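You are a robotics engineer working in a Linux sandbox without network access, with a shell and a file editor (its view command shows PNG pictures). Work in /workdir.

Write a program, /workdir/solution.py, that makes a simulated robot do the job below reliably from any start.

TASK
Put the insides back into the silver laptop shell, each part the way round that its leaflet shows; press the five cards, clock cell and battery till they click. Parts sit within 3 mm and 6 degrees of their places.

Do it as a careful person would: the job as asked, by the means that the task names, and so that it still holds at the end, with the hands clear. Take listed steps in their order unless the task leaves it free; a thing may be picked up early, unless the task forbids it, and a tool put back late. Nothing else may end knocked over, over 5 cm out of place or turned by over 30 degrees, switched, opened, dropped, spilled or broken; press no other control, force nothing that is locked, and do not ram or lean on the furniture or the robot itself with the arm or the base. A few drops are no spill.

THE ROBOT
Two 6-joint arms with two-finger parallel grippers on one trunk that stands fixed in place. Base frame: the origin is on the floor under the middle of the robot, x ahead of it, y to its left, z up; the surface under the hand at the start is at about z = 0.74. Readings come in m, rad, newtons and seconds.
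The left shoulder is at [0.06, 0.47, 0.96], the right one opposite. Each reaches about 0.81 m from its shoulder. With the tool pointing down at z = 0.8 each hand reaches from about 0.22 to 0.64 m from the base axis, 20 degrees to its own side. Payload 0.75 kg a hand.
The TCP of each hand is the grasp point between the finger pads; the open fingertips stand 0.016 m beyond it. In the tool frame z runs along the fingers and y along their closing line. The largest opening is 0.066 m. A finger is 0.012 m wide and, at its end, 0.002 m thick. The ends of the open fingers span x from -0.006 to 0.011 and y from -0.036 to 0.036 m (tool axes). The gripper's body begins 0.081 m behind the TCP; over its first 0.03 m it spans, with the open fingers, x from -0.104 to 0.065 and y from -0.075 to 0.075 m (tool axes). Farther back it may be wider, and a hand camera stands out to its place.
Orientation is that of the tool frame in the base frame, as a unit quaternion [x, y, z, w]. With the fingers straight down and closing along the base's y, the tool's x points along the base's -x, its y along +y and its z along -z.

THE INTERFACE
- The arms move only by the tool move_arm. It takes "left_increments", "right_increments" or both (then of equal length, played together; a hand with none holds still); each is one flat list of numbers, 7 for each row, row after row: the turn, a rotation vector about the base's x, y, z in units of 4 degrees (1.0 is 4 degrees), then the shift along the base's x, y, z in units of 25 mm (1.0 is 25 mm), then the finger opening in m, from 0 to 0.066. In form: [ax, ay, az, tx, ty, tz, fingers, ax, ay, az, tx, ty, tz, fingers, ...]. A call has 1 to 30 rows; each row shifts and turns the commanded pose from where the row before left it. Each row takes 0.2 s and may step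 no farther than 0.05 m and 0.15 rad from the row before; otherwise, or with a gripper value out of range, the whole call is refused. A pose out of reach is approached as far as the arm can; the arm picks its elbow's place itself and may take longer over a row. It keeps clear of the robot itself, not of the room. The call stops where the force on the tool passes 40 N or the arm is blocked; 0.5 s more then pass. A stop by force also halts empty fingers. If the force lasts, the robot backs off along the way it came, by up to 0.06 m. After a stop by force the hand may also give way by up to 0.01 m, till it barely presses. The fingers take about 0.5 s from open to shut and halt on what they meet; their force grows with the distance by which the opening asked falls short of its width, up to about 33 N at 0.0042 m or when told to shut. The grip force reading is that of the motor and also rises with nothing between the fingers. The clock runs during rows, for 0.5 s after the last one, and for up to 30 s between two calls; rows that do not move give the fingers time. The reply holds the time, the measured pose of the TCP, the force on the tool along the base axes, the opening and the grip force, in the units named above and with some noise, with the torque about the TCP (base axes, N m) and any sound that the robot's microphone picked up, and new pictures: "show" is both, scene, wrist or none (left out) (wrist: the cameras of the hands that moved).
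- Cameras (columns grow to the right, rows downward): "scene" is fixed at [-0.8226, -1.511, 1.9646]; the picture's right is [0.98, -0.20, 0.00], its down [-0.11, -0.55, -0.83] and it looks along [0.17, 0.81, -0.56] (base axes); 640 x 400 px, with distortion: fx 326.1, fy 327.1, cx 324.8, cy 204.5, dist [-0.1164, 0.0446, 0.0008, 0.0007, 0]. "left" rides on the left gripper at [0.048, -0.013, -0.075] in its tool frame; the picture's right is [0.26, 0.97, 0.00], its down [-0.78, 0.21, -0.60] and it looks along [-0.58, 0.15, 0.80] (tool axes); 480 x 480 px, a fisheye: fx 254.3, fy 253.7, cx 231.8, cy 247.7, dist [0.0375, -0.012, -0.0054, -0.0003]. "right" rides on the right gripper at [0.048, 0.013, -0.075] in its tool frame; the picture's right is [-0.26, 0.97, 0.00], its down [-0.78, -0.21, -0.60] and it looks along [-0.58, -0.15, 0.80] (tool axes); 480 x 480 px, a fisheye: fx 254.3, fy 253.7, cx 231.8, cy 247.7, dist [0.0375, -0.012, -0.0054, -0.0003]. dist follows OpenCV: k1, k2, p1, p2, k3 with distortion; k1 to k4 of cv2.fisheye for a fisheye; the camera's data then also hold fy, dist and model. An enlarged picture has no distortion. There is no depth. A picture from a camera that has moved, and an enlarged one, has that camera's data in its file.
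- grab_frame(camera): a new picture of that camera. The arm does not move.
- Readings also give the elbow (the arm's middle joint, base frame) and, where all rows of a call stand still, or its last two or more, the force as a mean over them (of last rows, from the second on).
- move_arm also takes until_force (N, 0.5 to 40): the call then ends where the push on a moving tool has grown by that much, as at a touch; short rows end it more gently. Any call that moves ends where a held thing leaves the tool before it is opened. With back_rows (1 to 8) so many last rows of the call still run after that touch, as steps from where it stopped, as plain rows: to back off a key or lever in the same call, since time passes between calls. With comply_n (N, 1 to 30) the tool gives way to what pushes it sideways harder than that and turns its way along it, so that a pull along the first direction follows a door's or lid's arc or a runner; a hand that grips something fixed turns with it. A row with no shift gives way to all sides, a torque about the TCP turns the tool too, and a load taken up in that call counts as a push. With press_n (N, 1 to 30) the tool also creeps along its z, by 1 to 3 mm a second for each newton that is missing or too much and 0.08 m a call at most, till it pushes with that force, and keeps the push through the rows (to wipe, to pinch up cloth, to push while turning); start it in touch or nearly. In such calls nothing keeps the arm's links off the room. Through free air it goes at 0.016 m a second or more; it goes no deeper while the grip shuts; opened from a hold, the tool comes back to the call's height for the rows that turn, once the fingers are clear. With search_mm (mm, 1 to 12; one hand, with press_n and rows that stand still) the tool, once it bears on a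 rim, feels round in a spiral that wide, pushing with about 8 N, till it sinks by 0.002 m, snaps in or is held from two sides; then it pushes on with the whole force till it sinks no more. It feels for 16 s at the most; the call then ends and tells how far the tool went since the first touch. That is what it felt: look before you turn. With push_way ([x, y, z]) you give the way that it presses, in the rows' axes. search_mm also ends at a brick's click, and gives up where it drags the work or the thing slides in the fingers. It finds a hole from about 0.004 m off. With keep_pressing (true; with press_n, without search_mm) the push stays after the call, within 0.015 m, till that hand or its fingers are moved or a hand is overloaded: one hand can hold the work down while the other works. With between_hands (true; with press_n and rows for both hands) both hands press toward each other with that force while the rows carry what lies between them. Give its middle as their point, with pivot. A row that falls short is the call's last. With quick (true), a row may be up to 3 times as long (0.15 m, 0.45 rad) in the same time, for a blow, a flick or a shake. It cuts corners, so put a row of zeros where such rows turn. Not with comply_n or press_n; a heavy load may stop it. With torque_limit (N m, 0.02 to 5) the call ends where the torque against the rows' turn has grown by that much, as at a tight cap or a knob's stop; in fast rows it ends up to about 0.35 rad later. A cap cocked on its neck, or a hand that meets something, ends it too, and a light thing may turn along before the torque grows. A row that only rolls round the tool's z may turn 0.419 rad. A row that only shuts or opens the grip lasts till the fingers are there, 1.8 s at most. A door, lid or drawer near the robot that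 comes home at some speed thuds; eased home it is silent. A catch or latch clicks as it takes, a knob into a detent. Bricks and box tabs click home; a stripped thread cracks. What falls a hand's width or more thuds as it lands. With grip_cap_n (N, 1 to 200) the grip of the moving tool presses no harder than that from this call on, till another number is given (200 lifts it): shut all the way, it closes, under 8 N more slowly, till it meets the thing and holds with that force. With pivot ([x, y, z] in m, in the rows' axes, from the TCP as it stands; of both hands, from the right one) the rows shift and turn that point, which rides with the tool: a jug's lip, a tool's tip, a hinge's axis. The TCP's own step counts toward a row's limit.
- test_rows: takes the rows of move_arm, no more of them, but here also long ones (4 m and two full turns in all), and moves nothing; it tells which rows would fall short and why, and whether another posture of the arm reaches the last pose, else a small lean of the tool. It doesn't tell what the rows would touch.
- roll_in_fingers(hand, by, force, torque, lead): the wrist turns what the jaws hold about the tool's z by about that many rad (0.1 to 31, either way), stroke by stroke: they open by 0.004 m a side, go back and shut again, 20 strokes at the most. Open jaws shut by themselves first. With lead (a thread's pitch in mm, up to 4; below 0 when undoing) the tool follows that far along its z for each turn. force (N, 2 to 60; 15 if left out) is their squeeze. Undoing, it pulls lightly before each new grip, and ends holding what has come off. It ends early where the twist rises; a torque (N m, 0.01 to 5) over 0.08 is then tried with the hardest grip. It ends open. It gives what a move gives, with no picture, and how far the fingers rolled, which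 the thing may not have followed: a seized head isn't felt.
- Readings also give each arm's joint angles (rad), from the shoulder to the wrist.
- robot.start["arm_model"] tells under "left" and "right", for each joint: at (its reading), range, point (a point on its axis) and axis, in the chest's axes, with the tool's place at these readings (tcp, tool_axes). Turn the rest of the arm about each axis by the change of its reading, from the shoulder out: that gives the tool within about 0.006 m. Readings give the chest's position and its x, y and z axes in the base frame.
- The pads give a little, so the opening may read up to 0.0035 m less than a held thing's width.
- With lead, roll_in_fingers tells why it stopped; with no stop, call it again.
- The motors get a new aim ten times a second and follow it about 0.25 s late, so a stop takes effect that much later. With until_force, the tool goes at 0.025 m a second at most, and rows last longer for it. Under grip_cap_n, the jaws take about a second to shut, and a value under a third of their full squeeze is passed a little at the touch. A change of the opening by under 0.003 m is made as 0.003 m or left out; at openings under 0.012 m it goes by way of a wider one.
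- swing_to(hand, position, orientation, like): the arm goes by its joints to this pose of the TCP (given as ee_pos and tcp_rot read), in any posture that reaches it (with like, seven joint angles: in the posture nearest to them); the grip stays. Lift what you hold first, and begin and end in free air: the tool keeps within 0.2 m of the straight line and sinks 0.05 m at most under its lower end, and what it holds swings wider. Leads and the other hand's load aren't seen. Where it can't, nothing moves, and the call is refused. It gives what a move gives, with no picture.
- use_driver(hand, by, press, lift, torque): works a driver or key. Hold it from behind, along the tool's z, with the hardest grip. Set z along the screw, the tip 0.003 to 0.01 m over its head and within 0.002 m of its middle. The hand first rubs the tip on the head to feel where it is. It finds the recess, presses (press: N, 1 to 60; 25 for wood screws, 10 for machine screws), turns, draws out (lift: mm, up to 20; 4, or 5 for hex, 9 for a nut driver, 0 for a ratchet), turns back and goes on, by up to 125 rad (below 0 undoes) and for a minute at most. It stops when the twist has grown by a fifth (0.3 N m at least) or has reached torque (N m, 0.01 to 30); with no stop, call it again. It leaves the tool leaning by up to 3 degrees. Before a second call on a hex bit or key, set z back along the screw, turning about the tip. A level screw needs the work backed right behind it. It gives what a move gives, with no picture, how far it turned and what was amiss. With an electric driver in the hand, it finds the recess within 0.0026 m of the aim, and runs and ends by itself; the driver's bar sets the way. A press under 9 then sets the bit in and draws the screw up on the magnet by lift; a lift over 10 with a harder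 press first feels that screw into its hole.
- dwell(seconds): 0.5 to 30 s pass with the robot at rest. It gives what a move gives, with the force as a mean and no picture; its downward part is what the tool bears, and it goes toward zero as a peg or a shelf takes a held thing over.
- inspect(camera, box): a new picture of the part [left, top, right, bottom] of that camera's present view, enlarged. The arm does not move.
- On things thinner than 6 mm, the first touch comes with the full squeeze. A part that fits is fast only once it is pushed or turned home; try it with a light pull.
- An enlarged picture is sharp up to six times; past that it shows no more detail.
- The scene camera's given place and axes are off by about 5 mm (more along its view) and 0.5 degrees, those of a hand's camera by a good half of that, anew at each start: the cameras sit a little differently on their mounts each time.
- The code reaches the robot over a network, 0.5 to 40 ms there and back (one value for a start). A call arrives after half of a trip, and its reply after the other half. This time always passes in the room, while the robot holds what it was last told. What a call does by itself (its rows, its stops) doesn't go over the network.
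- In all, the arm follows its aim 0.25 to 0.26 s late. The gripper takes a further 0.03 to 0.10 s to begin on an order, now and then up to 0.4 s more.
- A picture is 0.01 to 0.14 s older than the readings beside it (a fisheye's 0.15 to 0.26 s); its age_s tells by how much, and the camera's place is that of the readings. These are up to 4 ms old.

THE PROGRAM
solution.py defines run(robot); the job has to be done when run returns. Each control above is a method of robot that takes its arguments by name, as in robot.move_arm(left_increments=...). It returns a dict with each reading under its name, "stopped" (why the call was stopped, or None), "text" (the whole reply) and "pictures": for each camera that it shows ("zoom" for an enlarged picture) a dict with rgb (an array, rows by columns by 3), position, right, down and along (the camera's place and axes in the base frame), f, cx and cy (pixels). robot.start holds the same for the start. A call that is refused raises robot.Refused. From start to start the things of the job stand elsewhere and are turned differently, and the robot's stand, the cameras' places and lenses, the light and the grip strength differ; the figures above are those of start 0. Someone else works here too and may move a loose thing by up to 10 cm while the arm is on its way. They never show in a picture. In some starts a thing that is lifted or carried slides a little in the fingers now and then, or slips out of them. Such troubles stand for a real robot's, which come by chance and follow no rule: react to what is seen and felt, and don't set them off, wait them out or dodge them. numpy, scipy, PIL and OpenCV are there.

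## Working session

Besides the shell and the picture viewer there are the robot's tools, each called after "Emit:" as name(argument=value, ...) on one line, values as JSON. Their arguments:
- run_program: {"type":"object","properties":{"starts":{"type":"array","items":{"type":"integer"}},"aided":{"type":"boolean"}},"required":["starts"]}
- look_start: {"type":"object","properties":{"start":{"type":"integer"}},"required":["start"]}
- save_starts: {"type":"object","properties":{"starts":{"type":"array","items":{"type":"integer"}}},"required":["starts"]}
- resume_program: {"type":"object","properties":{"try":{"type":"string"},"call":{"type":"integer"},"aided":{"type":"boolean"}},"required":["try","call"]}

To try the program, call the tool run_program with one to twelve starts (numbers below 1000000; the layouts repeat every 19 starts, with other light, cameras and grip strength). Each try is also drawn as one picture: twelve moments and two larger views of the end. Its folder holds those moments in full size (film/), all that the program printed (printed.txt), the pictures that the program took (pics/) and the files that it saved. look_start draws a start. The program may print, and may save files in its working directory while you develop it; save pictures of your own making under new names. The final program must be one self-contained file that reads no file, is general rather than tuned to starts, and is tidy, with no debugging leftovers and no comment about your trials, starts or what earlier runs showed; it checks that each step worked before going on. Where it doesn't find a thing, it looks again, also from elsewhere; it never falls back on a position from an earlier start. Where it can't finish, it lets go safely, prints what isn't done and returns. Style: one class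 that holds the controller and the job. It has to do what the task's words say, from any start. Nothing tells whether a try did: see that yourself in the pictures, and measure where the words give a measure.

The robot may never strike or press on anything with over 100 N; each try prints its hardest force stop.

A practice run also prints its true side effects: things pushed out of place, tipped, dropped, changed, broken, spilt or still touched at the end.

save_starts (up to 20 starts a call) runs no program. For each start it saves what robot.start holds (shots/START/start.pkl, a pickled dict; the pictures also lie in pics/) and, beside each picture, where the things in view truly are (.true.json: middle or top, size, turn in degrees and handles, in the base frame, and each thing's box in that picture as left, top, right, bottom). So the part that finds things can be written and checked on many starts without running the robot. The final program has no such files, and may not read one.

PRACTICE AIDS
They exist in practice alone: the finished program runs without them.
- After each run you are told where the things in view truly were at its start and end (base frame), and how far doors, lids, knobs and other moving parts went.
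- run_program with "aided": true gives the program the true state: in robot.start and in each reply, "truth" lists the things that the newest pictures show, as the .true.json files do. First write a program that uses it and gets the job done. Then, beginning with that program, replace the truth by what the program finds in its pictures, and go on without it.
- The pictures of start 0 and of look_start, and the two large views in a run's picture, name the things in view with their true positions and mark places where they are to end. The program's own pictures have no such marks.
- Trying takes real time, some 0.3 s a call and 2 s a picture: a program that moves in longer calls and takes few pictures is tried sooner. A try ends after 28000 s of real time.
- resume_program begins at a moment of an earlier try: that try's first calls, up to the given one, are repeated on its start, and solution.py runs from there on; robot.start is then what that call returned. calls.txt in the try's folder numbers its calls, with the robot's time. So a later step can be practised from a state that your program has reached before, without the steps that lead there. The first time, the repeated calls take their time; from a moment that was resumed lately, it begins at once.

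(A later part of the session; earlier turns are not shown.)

```bash
cd /workdir; wc -l src/*.py; cat src/a_geom.py src/b_models.py
```

```text
   144 src/a_geom.py
   358 src/b_models.py
   292 src/c_vision.py
   248 src/m_motion.py
   102 src/n_look.py
   114 src/o_find.py
    96 src/p_plan.py
   338 src/q_handle.py
   201 src/r_plates.py
    83 src/z_job.py
  1976 total
from contextlib import suppress
from functools import cache
from heapq import heappop, heappush
from itertools import pairwise, product
from types import SimpleNamespace

import cv2
import numpy as np
from numpy.lib.stride_tricks import sliding_window_view
from scipy.ndimage import gaussian_filter1d
from scipy.optimize import least_squares
from scipy.spatial.transform import Rotation

MM = 1e-3
DEG = np.pi / 180
UP = np.array([0., 0., 1.])


def turn(vector):
    return cv2.Rodrigues(np.asarray(vector, float))[0]


def turn_vector(matrix):
    return Rotation.from_matrix(matrix[:3, :3]).as_rotvec()


def pose(position=(0, 0, 0), rotation=None):
    matrix = np.eye(4)
    matrix[:3, 3] = position
    if rotation is not None:
        matrix[:3, :3] = rotation
    return matrix


def flat(x, y, z, yaw=0.):
    return pose((x, y, z), turn(UP * yaw))


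def inverse(matrix):
    return pose(-matrix[:3, 3] @ matrix[:3, :3], matrix[:3, :3].T)


def apply(matrix, points):
    """Points moved by a pose, or by each of many poses."""
    origin = matrix[:3, 3] if matrix.ndim == 2 else matrix[..., None, :3, 3]
    return np.asarray(points) @ np.swapaxes(matrix[..., :3, :3], -1, -2) + origin


def shifted(matrix, shift):
    return pose(matrix[:3, 3] + shift, matrix[:3, :3])


def nudged(matrix, step):
    """The pose moved by a shift and a turn about its own origin, both in the outer axes."""
    return pose(matrix[:3, 3] + step[:3], turn(step[3:]) @ matrix[:3, :3])


def squared(matrix):
    """A pose rid of the rounding errors of many products."""
    return pose(matrix[:3, 3], turn(turn_vector(matrix)))


def difference(goal, start):
    return np.r_[goal[:3, 3] - start[:3, 3], turn_vector(goal[:3, :3] @ start[:3, :3].T)]


def yaw_of(matrix):
    return np.arctan2(matrix[1, 0] - matrix[0, 1], matrix[0, 0] + matrix[1, 1])


def wrap(angle):
    return (angle + np.pi) % (2 * np.pi) - np.pi


def norm(vector):
    return np.linalg.norm(vector, axis=-1)


def unit(vector):
    return vector / np.maximum(norm(vector), 1e-12)[..., None]


def tool_axes(heading, lean=0., roll=0.):
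    """Tool rotation: fingers down, leaning toward `heading`, closing across it."""
    return turn(UP * heading) @ turn([0, -lean, 0]) @ turn([roll, 0, 0]) @ np.diag([-1., 1., -1.])


# Arm geometry. Joint angles are those of the right arm; the left arm's are mirrored on reading.
HANDS = ('left', 'right')
SHOULDER = {'left': np.array([.06, .47, .96]), 'right': np.array([.06, -.47, .96])}
MIRROR = {'left': np.array([-1, 1, 1, -1, 1, -1]), 'right': np.ones(6)}
UPPER_ARM, CRANK, FOREARM, HAND = np.hypot(.3, .06), np.arctan2(.06, .3), .3, .1995
LOW = np.array([-1.9, -1.815, CRANK + .23, -2.5, .18, -3.054])
HIGH = np.array([1.9, 1.222, 3.107, 2.5, 2.199, 3.054])
FLANGE = np.array([[0., 0, 1], [0, 1, 0], [-1, 0, 0]])


def forward(hand, q):
    """Tool pose and Jacobian at the joint angles q."""
    waist = turn([0, 0, q[0]])
    elbow = SHOULDER[hand] + UPPER_ARM * waist @ [np.sin(q[1] + CRANK), 0, np.cos(q[1] + CRANK)]
    forearm = waist @ turn([0, q[1] + q[2] - np.pi / 2, 0])
    wrist = elbow + FOREARM * forearm[:, 0]
    palm = forearm @ turn([q[3], 0, 0]) @ turn([0, q[4], 0])
    tcp = wrist + HAND * palm[:, 0]
    axes = np.array([UP, waist[:, 1], waist[:, 1], forearm[:, 0], palm[:, 1], palm[:, 0]])
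    points = np.array([SHOULDER[hand], SHOULDER[hand], elbow, wrist, wrist, wrist])
    jacobian = np.vstack([np.cross(axes, tcp - points).T, axes.T])
    return pose(tcp, palm @ turn([q[5], 0, 0]) @ FLANGE), jacobian


def backward(hand, tool, near=None):
    """Joint angles of one or many tool poses, with the wrist bent down (or as at `near`); NaN beyond reach."""
    x, y, z = np.moveaxis(tool[..., :3, 3] - HAND * tool[..., :3, 2] - SHOULDER[hand], -1, 0)
    bend = (x * x + y * y + z * z - UPPER_ARM ** 2 - FOREARM ** 2) / (2 * UPPER_ARM * FOREARM)
    bend = np.arccos(np.where(np.abs(bend) <= 1, bend, np.nan))
    waist = np.arctan2(y, x)
    upper = np.arctan2(np.hypot(x, y), z) - np.arctan2(FOREARM * np.sin(bend), UPPER_ARM + FOREARM * np.cos(bend))
    along = np.stack([np.sin(upper + bend) * np.cos(waist), np.sin(upper + bend) * np.sin(waist), np.cos(upper + bend)], -1)
    across = np.stack([-np.sin(waist), np.cos(waist), 0 * waist], -1)
    rest = np.stack([along, across, np.cross(along, across)], -2) @ tool[..., :3, :3] @ FLANGE.T
    q = np.stack([waist, upper - CRANK, bend + CRANK, np.arctan2(rest[..., 1, 0], -rest[..., 2, 0]),
                  np.arccos(np.clip(rest[..., 0, 0], -1, 1)), np.arctan2(rest[..., 0, 1], rest[..., 0, 2])], -1)
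    if near is not None and abs(wrap(q[3] - near[3])) > np.pi / 2 and q[4] + near[4] < .8:
        q[3:] = wrap(q[3] + np.pi), -q[4], wrap(q[5] + np.pi)
    return q


def leeway(q):
    """How far joint angles stay from their limits and from a stretched elbow or wrist; negative beyond."""
    return np.nan_to_num(np.minimum(q - LOW, HIGH - q).min(-1), nan=-1)


STIFFNESS = np.array([43., 265, 227, 78, 37, 10.4])


def slack(hand, q):
    """Where the joints' aims lie from their angles: the sag, and half the width of the friction band."""
    tool, jacobian = forward(hand, q)
    lever = np.cross(tool[:3, 2], jacobian[3:].T)[:, 2]
    forearm = np.sin(q[1] + q[2])
    shoulder = 15 * np.sin(q[1] + CRANK) + 12 * forearm + 5 * lever[1]
    sag = -np.array([0, shoulder, 10 * forearm + 3 * lever[2], 0, 4 * lever[4], 0])
    return sag * 1e-3, np.array([3.8, 1.5 + .44 * abs(shoulder), 5, 1.5, 1, 4]) * 1e-3
# What the things look like: upright prisms, in mm, each in its own frame with z = 0 at its underside.
COLOURS = {
    'soot': (27, 27, 26), 'black': (58, 58, 57), 'grey': (127, 125, 123), 'silver': (159, 155, 148), 'steel': (162, 167, 169),
    'metal': (182, 181, 174), 'chrome': (211, 208, 203), 'white': (228, 227, 223), 'cream': (224, 220, 196),
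    'brass': (160, 156, 132), 'tan': (125, 110, 95), 'gold': (175, 150, 85), 'yellow': (232, 193, 62), 'copper': (165, 101, 60), 'red': (152, 78, 75),
    'rose': (161, 71, 92), 'pink': (209, 154, 161), 'green': (68, 115, 76), 'blue': (70, 101, 142), 'mat': (82, 115, 142)}


def prism(points, low, high, colour):
    return [SimpleNamespace(outline=np.array(points, float) * MM, low=low * MM, high=high * MM, colour=colour)]


def box(x, y, length, width, low, high, colour, radius=0):
    angles = (np.arange(4)[:, None] + ([.1, .5, .9] if radius else [.5])).ravel() * np.pi / 2
    rays = np.c_[np.cos(angles), np.sin(angles)]
    return prism((x, y) + np.sign(rays) * (length / 2 - radius, width / 2 - radius) + rays * radius, low, high, colour)


def oval(x, y, length, width, low, high, colour):
    angles = np.arange(24) * np.pi / 12
    return prism(np.c_[x + np.cos(angles) * length / 2, y + np.sin(angles) * width / 2], low, high, colour)


def disc(x, y, diameter, low, high, colour):
    return oval(x, y, diameter, diameter, low, high, colour)


def bar(start, end, width, low, high, colour):
    along = unit(np.subtract(end, start, dtype=float)) * width / 2
    across = np.array([-along[1], along[0]])
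    return prism([start - across, end - across, end + across, start + across], low, high, colour)


def pocket(x, y, length, width, arm, thick, low, high, colour):
    """Four corner brackets round an opening."""
    return join(box(x + i * (length + thick - arm) / 2, y + j * (width + thick) / 2, arm + thick, thick, low, high, colour)
                + box(x + i * (length + thick) / 2, y + j * (width - arm) / 2, thick, arm, low, high, colour)
                for i in SIDES for j in SIDES)


def level(solid, z):
    return np.c_[solid.outline, np.full(len(solid.outline), z)]


def corners(solids):
    return np.vstack([level(solid, z) for solid in solids for z in (solid.low, solid.high)])


def moved(solids, place):
    return join(prism(apply(place, level(solid, 0))[:, :2] / MM, *(place[2, 3] + np.array([solid.low, solid.high])) / MM, solid.colour)
                for solid in solids)


def join(groups):
    return [solid for group in groups for solid in group]


SIDES = (-1, 1)
SHAPES = {
    'shell': (
        box(0, 0, 370, 245, 1, 4, 'silver')
        + box(0, 121.3, 370, 2.4, 4, 15.5, 'steel') + box(-183.8, 0, 2.4, 245, 4, 15.5, 'steel')
        + box(-28, -121.3, 314, 2.4, 4, 15.5, 'steel') + box(165, -121.3, 40, 2.4, 4, 15.5, 'steel')
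        + box(183.8, 94.7, 2.4, 55.6, 4, 15.5, 'steel')
        + join(disc(x, y, 8, 4, 7.8, 'black') + disc(x, y, 4.8, 7.8, 7.8, 'gold') for x, y in (
            (-88, 58.8), (-30, 31.8), (43, 58.8), (27, 21.8), (-40.1, -35.2), (27, -66.2), (-40.1, -88.2), (-88, -110.2)))
        + join(disc(x, y, 8, 4, 7.8, 'black') + disc(x, y, 3.4, 7.8, 13, 'gold') for x, y in ((-88, -8.2), (43, -110.2)))
        + join(disc(-105, y, 3.5, 4, 14.7, 'gold') for y in (54.8, 8.8))
        + join(box(i * 162.5, 96.1, 36.8, 38.6, 4, 9.8, 'black') + pocket(i * 122, 96, 25.2, 39.2, 6, 2.1, 4, 9.4, 'black')
               + join(disc(i * 151, 96.1 + j * 12, 3.3, 9.8, 15.5, 'gold') for j in SIDES) for i in SIDES)
        + pocket(0, 94.8, 205.4, 45.3, 10, 2.1, 4, 12.3, 'black') + box(50, 70.1, 25.3, 3.7, 4, 11.8, 'black')
        + pocket(-143, -66.2, 71.2, 101.2, 10, 2.3, 4, 9.5, 'black') + box(-143, -12.5, 40, 5.8, 4, 10.8, 'black')
        + pocket(92, -92.1, 61.2, 43.2, 6, 2.2, 4, 8.3, 'black')
        + pocket(164, -92.1, 27.2, 43.2, 6, 2.2, 4, 8.3, 'black')
        + pocket(136.6, -108.2, 13.3, 17.3, 3.2, 2, 4, 8.7, 'black')
        + join(box(118.1, 1.9 + j * 64.8, 123.4, 2.3, 4, 11.2, 'black') + box(63, 1.9 + j * 64.8, 14, 2.3, 11.2, 17.5, 'black')
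               + box(63, 1.9 + j * 62.5, 14, 7, 17.5, 19, 'metal') for j in SIDES)
        + box(54.2, 1.9, 4.4, 43.7, 4, 13.6, 'black')),
    'board': (
        box(0, -.1, 145, 183, 0, 1.8, 'blue') + box(0, 0, 26, 26, 1.8, 16, 'soot')
        + join(disc(x, y, 9.1, 1.8, 1.8, 'copper') + disc(x, y, 4.6, 1.8, 1.8, 'blue') for x, y in ((-65.5, 17.2), (65.5, -85)))
        + box(-35.5, 57.4, 42.2, 42.2, 1.8, 5.1, 'rose') + pocket(-35.5, 57.4, 36.2, 36.2, 5.2, 2.2, 5.1, 7.2, 'rose')
        + join(disc(-35.5, 57.4 + j * 27, 8, 1.8, 8.2, 'grey') + disc(-35.5, 57.4 + j * 27, 2.8, 8.2, 15, 'grey') for j in SIDES)
        + join(box(x, y, length - 5, width - 5, 1.8, 5.1, 'black') + pocket(x, y, length + .8, width + .8, 3.9, 2.3, 1.8, 7.9, 'cream')
               + box(x - length / 2 - 2.6, y, 4.4, width - 9, 1.8, 5.6, 'white') for x, y, length, width in (
                   (6.7, 57.4, 22, 42), (49.8, 47.5, 30, 68), (49.8, -40.8, 30, 68), (-41.5, -16.8, 30, 27), (-41.5, -63, 26, 22)))
        + disc(2.7, -63, 25.3, 1.8, 4.5, 'cream') + box(2.7, -63, 3.8, 11.8, 4.5, 4.5, 'gold')
        + join(disc(2.7 + i * 8.3, -63 + j * 8.3, 2.4, 4.5, 7.5, 'cream') for i in SIDES for j in SIDES)
        + join(box(x, y, 6.8, 6.8, 1.8, 5.1, 'grey') for x, y in ((-65.5, 63.5), (-65.5, 51.5), (-65.5, 39.5), (-47.5, 17.3)))),
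    'chip': (
        box(0, 0, 34.8, 34.8, 0, 1.4, 'green') + box(0, 0, 12.5, 11, 1.4, 1.6, 'grey') + box(-1, 14, 16, 5, 1.4, 1.4, 'black')
        + box(-4, -15.2, 3, 3, 1.4, 1.4, 'white') + prism([(-16.7, 16.7), (-16.7, 14.2), (-14.2, 16.7)], 1.4, 1.4, 'gold')),
    'memory': (
        box(0, 0, 30, 68, 0, 1.4, 'green') + box(-13.3, 0, 3, 63, 1.4, 1.4, 'gold')
        + join(box(3, j * y, 13.8, 12, 1.4, 2.8, 'black') for y in (8, 24) for j in SIDES) + box(4, 0, 9.1, 34.2, 2.8, 2.8, 'white')),
    'storage': (
        box(0, 0, 22, 42, 0, 1.4, 'black') + box(-9.3, 0, 3, 37, 1.4, 1.4, 'gold')
        + box(2, 0, 14, 36, 1.4, 3, 'black') + box(2, 0, 10.1, 33.1, 3, 3, 'white')),
    'modem': (
        box(0, 0, 26, 22, 0, 1.4, 'red') + box(-11.3, 0, 3, 17, 1.4, 1.4, 'gold')
        + box(2, 0, 18, 16, 1.4, 3, 'black') + box(2, 0, 14.1, 13.2, 3, 3, 'white')),
    'radio': (
        box(0, 0, 30, 27, 0, 1.4, 'green') + box(-13.3, 0, 3, 22, 1.4, 1.4, 'gold') + box(2, 0, 21.8, 20.8, 1.4, 3, 'chrome')),
    'cell': disc(0, 0, 20, 0, 3.2, 'metal'),
    'blower': (
        box(0, 0, 60, 60, 0, 10, 'black', 5) + disc(-2, 0, 17.3, 10, 10, 'white') + box(-27, 0, 5, 50.4, 10, 10, 'yellow')),
    'reader': (
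        box(0, 0, 60, 42, 0, 1.4, 'green') + box(0, -4, 53.8, 32.8, 1.4, 8, 'chrome') + box(12, 16.8, 22, 4.8, 1.4, 4.4, 'cream')
        + join(box(x, -4, 4.8, 13.8, 8, 8, 'black') for x in (-16, 0, 16))),
    'port': (
        box(0, 0, 26, 42, 0, 1.4, 'green') + box(-9, 0, 4, 16, 1.4, 4.2, 'cream')
        + join(box(5, j * 10, 15, 14, 1.4, 8, 'chrome') for j in SIDES)),
    'jack': box(0, 0, 12, 16, 0, 14.4, 'yellow', 1) + box(0, -5, 9, 3.9, 15, 15, 'black'),
    'speaker': box(0, 0, 24, 38, 0, 11.4, 'black', 3.3) + box(0, 0, 9.1, 19.1, 12.3, 12.3, 'chrome', 4.4),
    'hinge': (
        box(0, 0, 34, 38, 0, 2, 'brass', 3) + join(disc(-10, j * 12, 5, 2, 2, 'black') for j in SIDES)
        + box(1.5, 0, 15, 7.8, 9, 9, 'tan') + box(3, 0, 3.8, 11.8, 2, 12.6, 'brass') + box(12, 0, 5.3, 11.3, 6, 51.9, 'steel')),
    'caddy': (
        box(0, 0, 70, 100, 0, 9, 'black') + box(0, -2, 69, 95.2, 9.4, 9.4, 'chrome') + box(0, 48, 36, 3.2, 9, 9, 'gold')
        + disc(0, 31, 15.7, 9.4, 9.4, 'grey') + disc(0, 31, 12.8, 9.4, 9.4, 'chrome') + box(0, -12, 56, 58, 9.4, 9.4, 'white')),
    'drive': (
        box(1.3, 0, 126, 125.5, 0, 13, 'steel') + box(-63, 0, 2.8, 128, 0, 13.5, 'black') + box(3.4, 0, 62, 46, 13, 13, 'white')),
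    'upright caddy': box(-.3, 0, 8.8, 100, 0, 70, 'black') + box(4.4, -2, .6, 95.2, .5, 69.5, 'chrome'),
    'upright drive': box(0, 0, 13, 125.5, 0, 126, 'steel') + box(0, 0, 13.5, 128, 126, 128.7, 'black'),
    'battery': (
        box(0, 0, 204, 44.3, 0, 16, 'black', 4) + box(-24.2, 0, 84.3, 28.2, 18, 18, 'white') + box(50.8, -18, 26, 5.2, 18, 18, 'yellow')),
    'pipe': (
        box(-59, -1, 15, 60, 0, 11.5, 'copper') + box(56, 0, 28, 28, 7.5, 10.5, 'copper') + box(56, 0, 13.7, 66, 10.5, 11.8, 'steel')
        + join(disc(56, j * 27, 4.4, 11.8, 11.8, 'black') for j in SIDES)
        + join(bar(start, end, 7.7, 11.5, 14.2, 'copper') for start, end in pairwise(
            ((-59, -30.4), (-59, 20.8), (-51, 28), (-.6, 28), (9.1, 21.3), (23.1, 4.1), (34, 0), (69, 0))))),
}
FINGER = MM * np.array([(5, .2, 0), (-5, .2, 0), (5, 2, 0), (-5, 2, 0), (-40, 9, -95), (-40, 46, -95), (23, 9, -95), (23, 46, -95)])


def fingers(tip, gap, margin=0.):
    """The corners of both fingers."""
    grown = (FINGER[:, None] + margin * np.array([(1, 1, 1), (1, -1, 1), (-1, -1, 1), (-1, 1, 1)])).reshape(-1, 3)
    return [apply(tip, (grown + (0, gap / 2, 0)) * (1, side, 1)) for side in SIDES]


def finger_skin():
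    """Points on the surface of one finger, close together at its end."""
    rings = []
    for depth in (0, 2, 5, 9, 14, 20, 28, 38, 50, 62, 80):
        across = np.linspace(-5 - .37 * depth, 5 + .19 * depth + 4 * (depth > 40), 7)
        inner, outer = .2 + .1 * depth, 2 + .45 * depth
        rings += [(x, y, -depth) for x in across for y in (inner, outer)] + [(x, (inner + outer) / 2, -depth) for x in across[[0, -1]]]
    return MM * np.array(rings)


SKIN = finger_skin()
BODY = MM * np.array([(x, y, z) for x in np.linspace(-107, 62, 7) for y in np.linspace(-75, 75, 5) for z in (-97, -127)])


def gripper(gap):
    return np.vstack([(SKIN + (0, gap / 2, 0)) * (1, side, 1) for side in SIDES] + [BODY])


def clearance(points, things, most=.012):
    """The least distance, up to `most`, from each set of points to the things."""
    flat_points = points.reshape(-1, 3)
    least = np.full(len(flat_points), most)
    for thing in things:
        hull = apply(thing.pose, corners(thing.solids))
        near = np.flatnonzero(np.all((flat_points < hull.max(0) + most) & (flat_points > hull.min(0) - (most, most, 1)), 1))
        local = apply(inverse(thing.pose), flat_points[near])
        for solid in thing.solids if len(near) else []:
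            close = np.all((local[:, :2] > solid.outline.min(0) - most) & (local[:, :2] < solid.outline.max(0) + most), 1)
            close &= local[:, 2] < solid.high + most
            normals = unit(np.roll(solid.outline, -1, 0) - solid.outline) @ [[0, -1], [1, 0]]
            aside = (local[close, :2] @ normals.T - (solid.outline * normals).sum(1)).max(1)
            least[near[close]] = np.minimum(least[near[close]], np.maximum(aside, local[close, 2] - solid.high))
    return least.reshape(points.shape[:-1]).min(-1)


# The leaflet's steps: each part, what it sits on, and its place there (x, y, z in mm, turn in degrees).
STEPS = (
    ('blower', 'shell', -128, 31.8, 4, 0), ('jack', 'shell', 136.6, -108.2, 4, 0), ('board', 'shell', -22.5, -25.3, 7.8, 0),
    ('chip', 'board', -35.5, 57.4, 5.6, 0), ('pipe', 'board', -91.5, 57.4, -2, 0),
    ('memory', 'board', 49.8, 47.5, 5.1, 0), ('memory', 'board', 49.8, -40.8, 5.1, 0), ('cell', 'board', 2.7, -63, 4.5, 0),
    ('modem', 'board', -41.5, -63, 5.1, 0), ('radio', 'board', -41.5, -16.8, 5.1, 0), ('storage', 'board', 6.7, 57.4, 5.1, 0),
    ('port', 'shell', 164, -92.1, 4, 0), ('reader', 'shell', 92, -92.1, 4, 0),
    ('caddy', 'shell', -143, -66.2, 4, 0), ('drive', 'shell', 120.7, 1.9, 4, 180),
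    ('speaker', 'shell', -122, 96, 4, 0), ('speaker', 'shell', 122, 96, 4, 0), ('battery', 'shell', 0, 94.8, 4, 0),
    ('hinge', 'shell', -161, 96.1, 9.8, 180), ('hinge', 'shell', 161, 96.1, 9.8, 0))
CARDS = ('memory', 'storage', 'modem', 'radio')
THIN = (*CARDS, 'chip', 'cell')
CLICKING = (*CARDS, 'cell', 'battery')
UNDER = {**dict.fromkeys(THIN, ['board']), 'pipe': ['blower', 'chip']}
EQUAL_TURNS = {'speaker': (0, 180), 'cell': range(0, 360, 15)}
PEDESTAL = .0135

# The two hinges differ only in the mottling of their plates: this is the right one's less the left one's, along one side, 2 mm a cell.
MOTTLING = np.array([[int(digit) - 4 for digit in row] for row in (
    '344344346434445', '223344357643456', '654465324653335', '555564113653213', '235455125564334')])

# Where to pinch each part: x, y, the closing line's direction, the width there, the fingertips' height, and a cost.
PINCHES = {
    'blower': [(0, y, 0, 60, 3, abs(y) / 20) for y in (-10, 0, 10)] + [(x, 0, 90, 60, 3, abs(x) / 20) for x in (-10, 0, 10)],
    'jack': [(0, 0, 0, 12, 6.5, 0), (0, 0, 90, 16, 6.5, .2)],
    'board': [(0, 0, 0, 26, 5, 0), (0, 0, 90, 26, 5, 0)],
    'chip': [(0, 0, 0, 34.8, -.6, 0), (0, 0, 90, 34.8, -.6, .2)],
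    'pipe': [(-20, 28, 90, 7.7, 9.5, .2), (-10, 28, 90, 7.7, 9.5, 0), (16, 12.7, 39, 7.7, 9.5, .3)],
    'memory': [(0, y, 0, 30, -.3, abs(y) / 20) for y in (-12, 0, 12)],
    'storage': [(0, 0, 0, 22, -.3, .6), (0, 0, 90, 42, -.3, 0)],
    'modem': [(0, 0, 0, 26, -.3, .6), (0, 0, 90, 22, -.3, 0)],
    'radio': [(0, 0, 0, 30, -.3, .6), (0, 0, 90, 27, -.3, 0)],
    'cell': [(0, 0, direction, 20, .3, 0) for direction in range(0, 180, 30)],
    'port': [(5, 0, 90, 34, 2.5, 0), (5, -10, 0, 15, 4.6, .8), (5, 10, 0, 15, 4.6, .8)],
    'reader': [(0, -4, 0, 53.8, 2.5, .2), (-8, -4, 90, 32.8, 2.5, 0)],
    'speaker': [(0, 0, 0, 24, 4, 0), (0, 0, 90, 38, 6, .1), (0, 0, 0, 24, 6, .2)],
    'battery': [(x, 0, 90, 44, z, abs(x) / 20 + (z < 7)) for x in (-20, -10, 0, 10, 20) for z in (2, 9.5)],
    'hinge': [(12, 0, 0, 6, 25, 0), (12, 0, 90, 12, 25, .2)],
    'upright caddy': [(0, 0, 0, 9.4, 48, 0)],
    'upright drive': [(0, 0, 0, 13, 104, 0)],
}
TOWING = {'battery': [(x, 0, 90, 44, 9.5, .5) for x in (-90, -70, -45, 45, 70, 90)]}

# The squeeze in N, the height of what guides a part into its place, and how far above its place it may be let go.
HANDLING = {kind: SimpleNamespace(squeeze=squeeze, rim=rim * MM, drop=drop * MM) for kinds, squeeze, rim, drop in (
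    (CARDS, 12, 2.8, 1.6), (['chip'], 12, 1.8, 1.2), (['cell'], 10, 3, 1.3), (['blower'], 20, 10.7, 0), (['board'], 200, 5.2, 0),
    (['pipe'], 20, 6, 0), (['jack', 'port', 'reader'], 15, 4.7, 0), (['speaker'], 25, 5.7, 0), (['hinge'], 15, 5.7, 0),
    (['battery'], 200, 8.3, 4.5), (['upright caddy'], 200, 5.5, 0), (['upright drive'], 200, 7.2, 0)) for kind in kinds}

# A small part that slips out of the fingers may land on its back, where it shows no marks, and the jack also on a side.
FALLEN = {'fallen ' + kind: kind for kind in (*THIN, 'blower', 'port', 'reader', 'speaker', 'jack')}
SHAPES.update({name: moved(SHAPES[kind][:1], flat(0, 0, max(solid.high for solid in SHAPES[kind]) - SHAPES[kind][0].high))
               for name, kind in FALLEN.items()})
SHAPES.update({'sidelong jack': box(0, 0, 14.4, 16, 0, 12, 'yellow', 1), 'endwise jack': box(0, 0, 14.4, 12, 0, 16, 'yellow', 1)})
FALLEN.update({'sidelong jack': 'jack', 'endwise jack': 'jack'})
HANDLING.update({name: HANDLING[kind] for name, kind in FALLEN.items()})
PINCHES.update({
    name: [(*np.roll((end * max(0, size[axis] / 2 - 9), 0), axis), 90 - 90 * axis, size[1 - axis], -.3 if kind in THIN else 4, 0)
           for size in [np.ptp(SHAPES[name][0].outline, axis=0) / MM] for axis in (0, 1) for end in SIDES]
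    for name, kind in FALLEN.items()})


def footprint(solids, spacing=.008):
    """Points all over the underside of a shape's hull."""
    hull = cv2.convexHull(np.float32(corners(solids)[:, :2]))
    rim = [np.linspace(a, b, int(norm(b - a) / spacing * 2) + 1, endpoint=False) for a, b in pairwise([*hull[:, 0], hull[0, 0]])]
    inner = [(x, y) for x in np.arange(-.12, .12, spacing) for y in np.arange(-.12, .12, spacing)
             if cv2.pointPolygonTest(hull, (x, y), False) > 0]
    return np.pad(np.vstack([*rim, inner]), ((0, 0), (0, 1)))


def ways(kind, tips, widths, costs, rough=False):
    """Grips in a part's own frame: fingertip poses, widths, costs and the points of the just opened gripper."""
    points = [apply(tip, gripper(width + 3 * MM)) + UP * HANDLING[kind].drop for tip, width in zip(tips, widths)]
    return SimpleNamespace(tips=np.array(tips), widths=np.array(widths), costs=np.array(costs), points=np.array(points),
                           rough=np.full(len(tips), rough))


@cache
def grips(kind, rough=False):
    """All ways to pinch a part. Rough ones may be askew to its sides, too flat for the camera or, to tow it, far off its middle."""
    found, pinches, askew = [], PINCHES[kind] + TOWING.get(kind, []) * rough, (-30, -15, 0, 15, 30) if rough else (0,)
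    pad = MM * np.array([(x, 0, -depth) for x in np.linspace(-5, 5, 21) for depth in np.arange(0, 3, .5)])
    for (x, y, direction, width, height, cost), skew, side, lean in product(pinches, askew, SIDES, range(-36, 55 if rough else 37, 6)):
        top = max(solid.high for solid in SHAPES[kind] if cv2.pointPolygonTest(np.float32(solid.outline), (x * MM, y * MM), True) > -.004)
        axes = tool_axes((direction + skew + 90 * side) * DEG, lean * DEG)
        points = pad @ axes.T
        z = height * MM - points[:, 2].min()
        middle = points[points[:, 2] + z < top].mean(0)
        width = width / np.cos(skew * DEG) + 14 * abs(np.tan(skew * DEG))
        found.append((pose((x * MM - middle[0], y * MM - middle[1], z), axes), width * MM, cost + (lean / 50) ** 2 + abs(skew) / 10))
    room = clearance(ways(kind, *zip(*found)).points, [SimpleNamespace(solids=SHAPES[kind], pose=np.eye(4))])
    return ways(kind, *zip(*(way for way, free in zip(found, room) if free > .3 * MM and way[1] < .062)), rough)


# The caddy and the drive are wider than the fingers open. Each is pushed till its foot, its +x end, meets the shell, is tipped up
# there, taken by its faces, set on its foot at a slant some way short of its place, lowered, and nudged home.
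PLATES = {'caddy': MM * np.array([70, 100, 9.4]), 'drive': MM * np.array([128.7, 127, 13.2])}
SHORT = {'caddy': .0065, 'drive': .026}
SLANT = 45 * DEG
GYRATION = .6


def tipped(kind, angle):
    """A plate tipped up about the lower edge of its foot."""
    foot = flat(PLATES[kind][0] / 2, 0, 0)
    return foot @ pose(rotation=turn([0, angle, 0])) @ inverse(foot)


def upright(kind):
    """The frame of a plate's upright shape in its own."""
    return pose(PLATES[kind] * (.5, 0, .5), turn([0, -np.pi / 2, 0]))


def halves(kind, side):
    """Half a plate's length and width when it is pushed toward one of its four sides, and the opening to push it with."""
    length, width = PLATES[kind][side % 2] / 2, PLATES[kind][1 - side % 2] / 2
    return length, width, np.minimum(2 * width - .018, .066)


@cache
def pushers(kind, heights, shut):
    """Poses of fingertips that push along x on a plate's edge at x = 0, some mm above its underside, and their costs.
    Open fingers push side by side, shut ones with the back of one of them."""
    tips, costs, ridges = [], [], np.linspace(FINGER[[2, 3]], FINGER[[7, 5]], 200).reshape(-1, 3)
    for height, heading, lean in product(heights, np.radians((90, -90) if shut else (0, 180)), range(-24, 49, 12)):
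        axes = tool_axes(heading, lean * DEG)
        points = np.vstack([ridges, ridges * (1, -1, 1)]) @ axes.T
        z = height * MM - points[:, 2].min()
        points = points[points[:, 2] + z < PLATES[kind][2]]
        tips.append(pose((-points[:, 0].max(), -points[:, 1].mean(), z), axes))
        costs.append(((lean - 12 * np.cos(heading)) / 30) ** 2 + (height - heights[0]) / 2)
    return np.array(tips), np.array(costs)


def lever_point(kind, angle, height):
    """Where a point on a plate's rear end gets to when the plate is tipped up with its foot against a stop."""
    length, _, thickness = PLATES[kind]
    return apply(tipped(kind, angle), (-length / 2, 0, height)) - (thickness * np.sin(angle), 0, 0)


@cache
def levers(kind, step):
    """Ways for the open fingers to tip a plate up by the pad of one of them, the tool rolling along for part of the way."""
    paths, costs = [], []
    for side, lean, follow in product(SIDES, (0, 15, 30, -15), (50, 40, 30)):
        paths.append([])
        for angle in np.radians(np.arange(0, 91, step)):
            axes = turn([0, min(angle, follow * DEG) - 14 * DEG, 0]) @ tool_axes(side * np.pi / 2, lean * DEG)
            point = lever_point(kind, angle, .003 + .005 * abs(np.sin(lean * DEG)))
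            paths[-1].append(pose(point - side * axes[:, 1] * .033, axes))
        costs.append(abs(lean) / 20 + (50 - follow) / 10)
    return np.array(paths), np.array(costs)


def twist(starts, ends):
    """The steady motion between places (x + i y, yaw) in the plane: the way in the mover's own axes, and the turn."""
    angle = wrap((ends - starts)[..., 1].real)
    return (ends - starts)[..., 0] * np.exp(-1j * (starts[..., 1] + angle / 2)) / np.sinc(angle / 2 / np.pi), angle


def glide(start, way, angle, shares):
    """The positions and headings, as complex numbers, at shares of a steady motion."""
    way, angle = way[..., None] * shares, angle[..., None] * shares
    return start[0] + way * np.exp(1j * (start[1] + angle / 2)) * np.sinc(angle / 2 / np.pi), np.exp(1j * (start[1] + angle))


def level_poses(positions, headings, z):
    matrices = np.tile(flat(0, 0, z), (len(positions), 1, 1))
    for column, values in ((0, headings), (1, 1j * headings), (3, positions)):
        matrices[:, 0, column], matrices[:, 1, column] = values.real, values.imag
    return matrices


def thrust(kind, way, angle):
    """How to push a plate through steady motions: toward which side, where across it, and how near that comes to slipping."""
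    side = np.rint(np.angle(way) / np.pi * 2).astype(int) % 4
    way = way / 1j ** side + 1e-9
    length, width, gap = halves(kind, side)
    across = -(GYRATION * (length ** 2 + width ** 2) * angle + length * way.imag) / way.real
    play = width - gap / 2 - .007
    return side, np.clip(across, -play, play), np.maximum(np.abs(way.imag / way.real) / .5, np.abs(across) / (width - .012))
```

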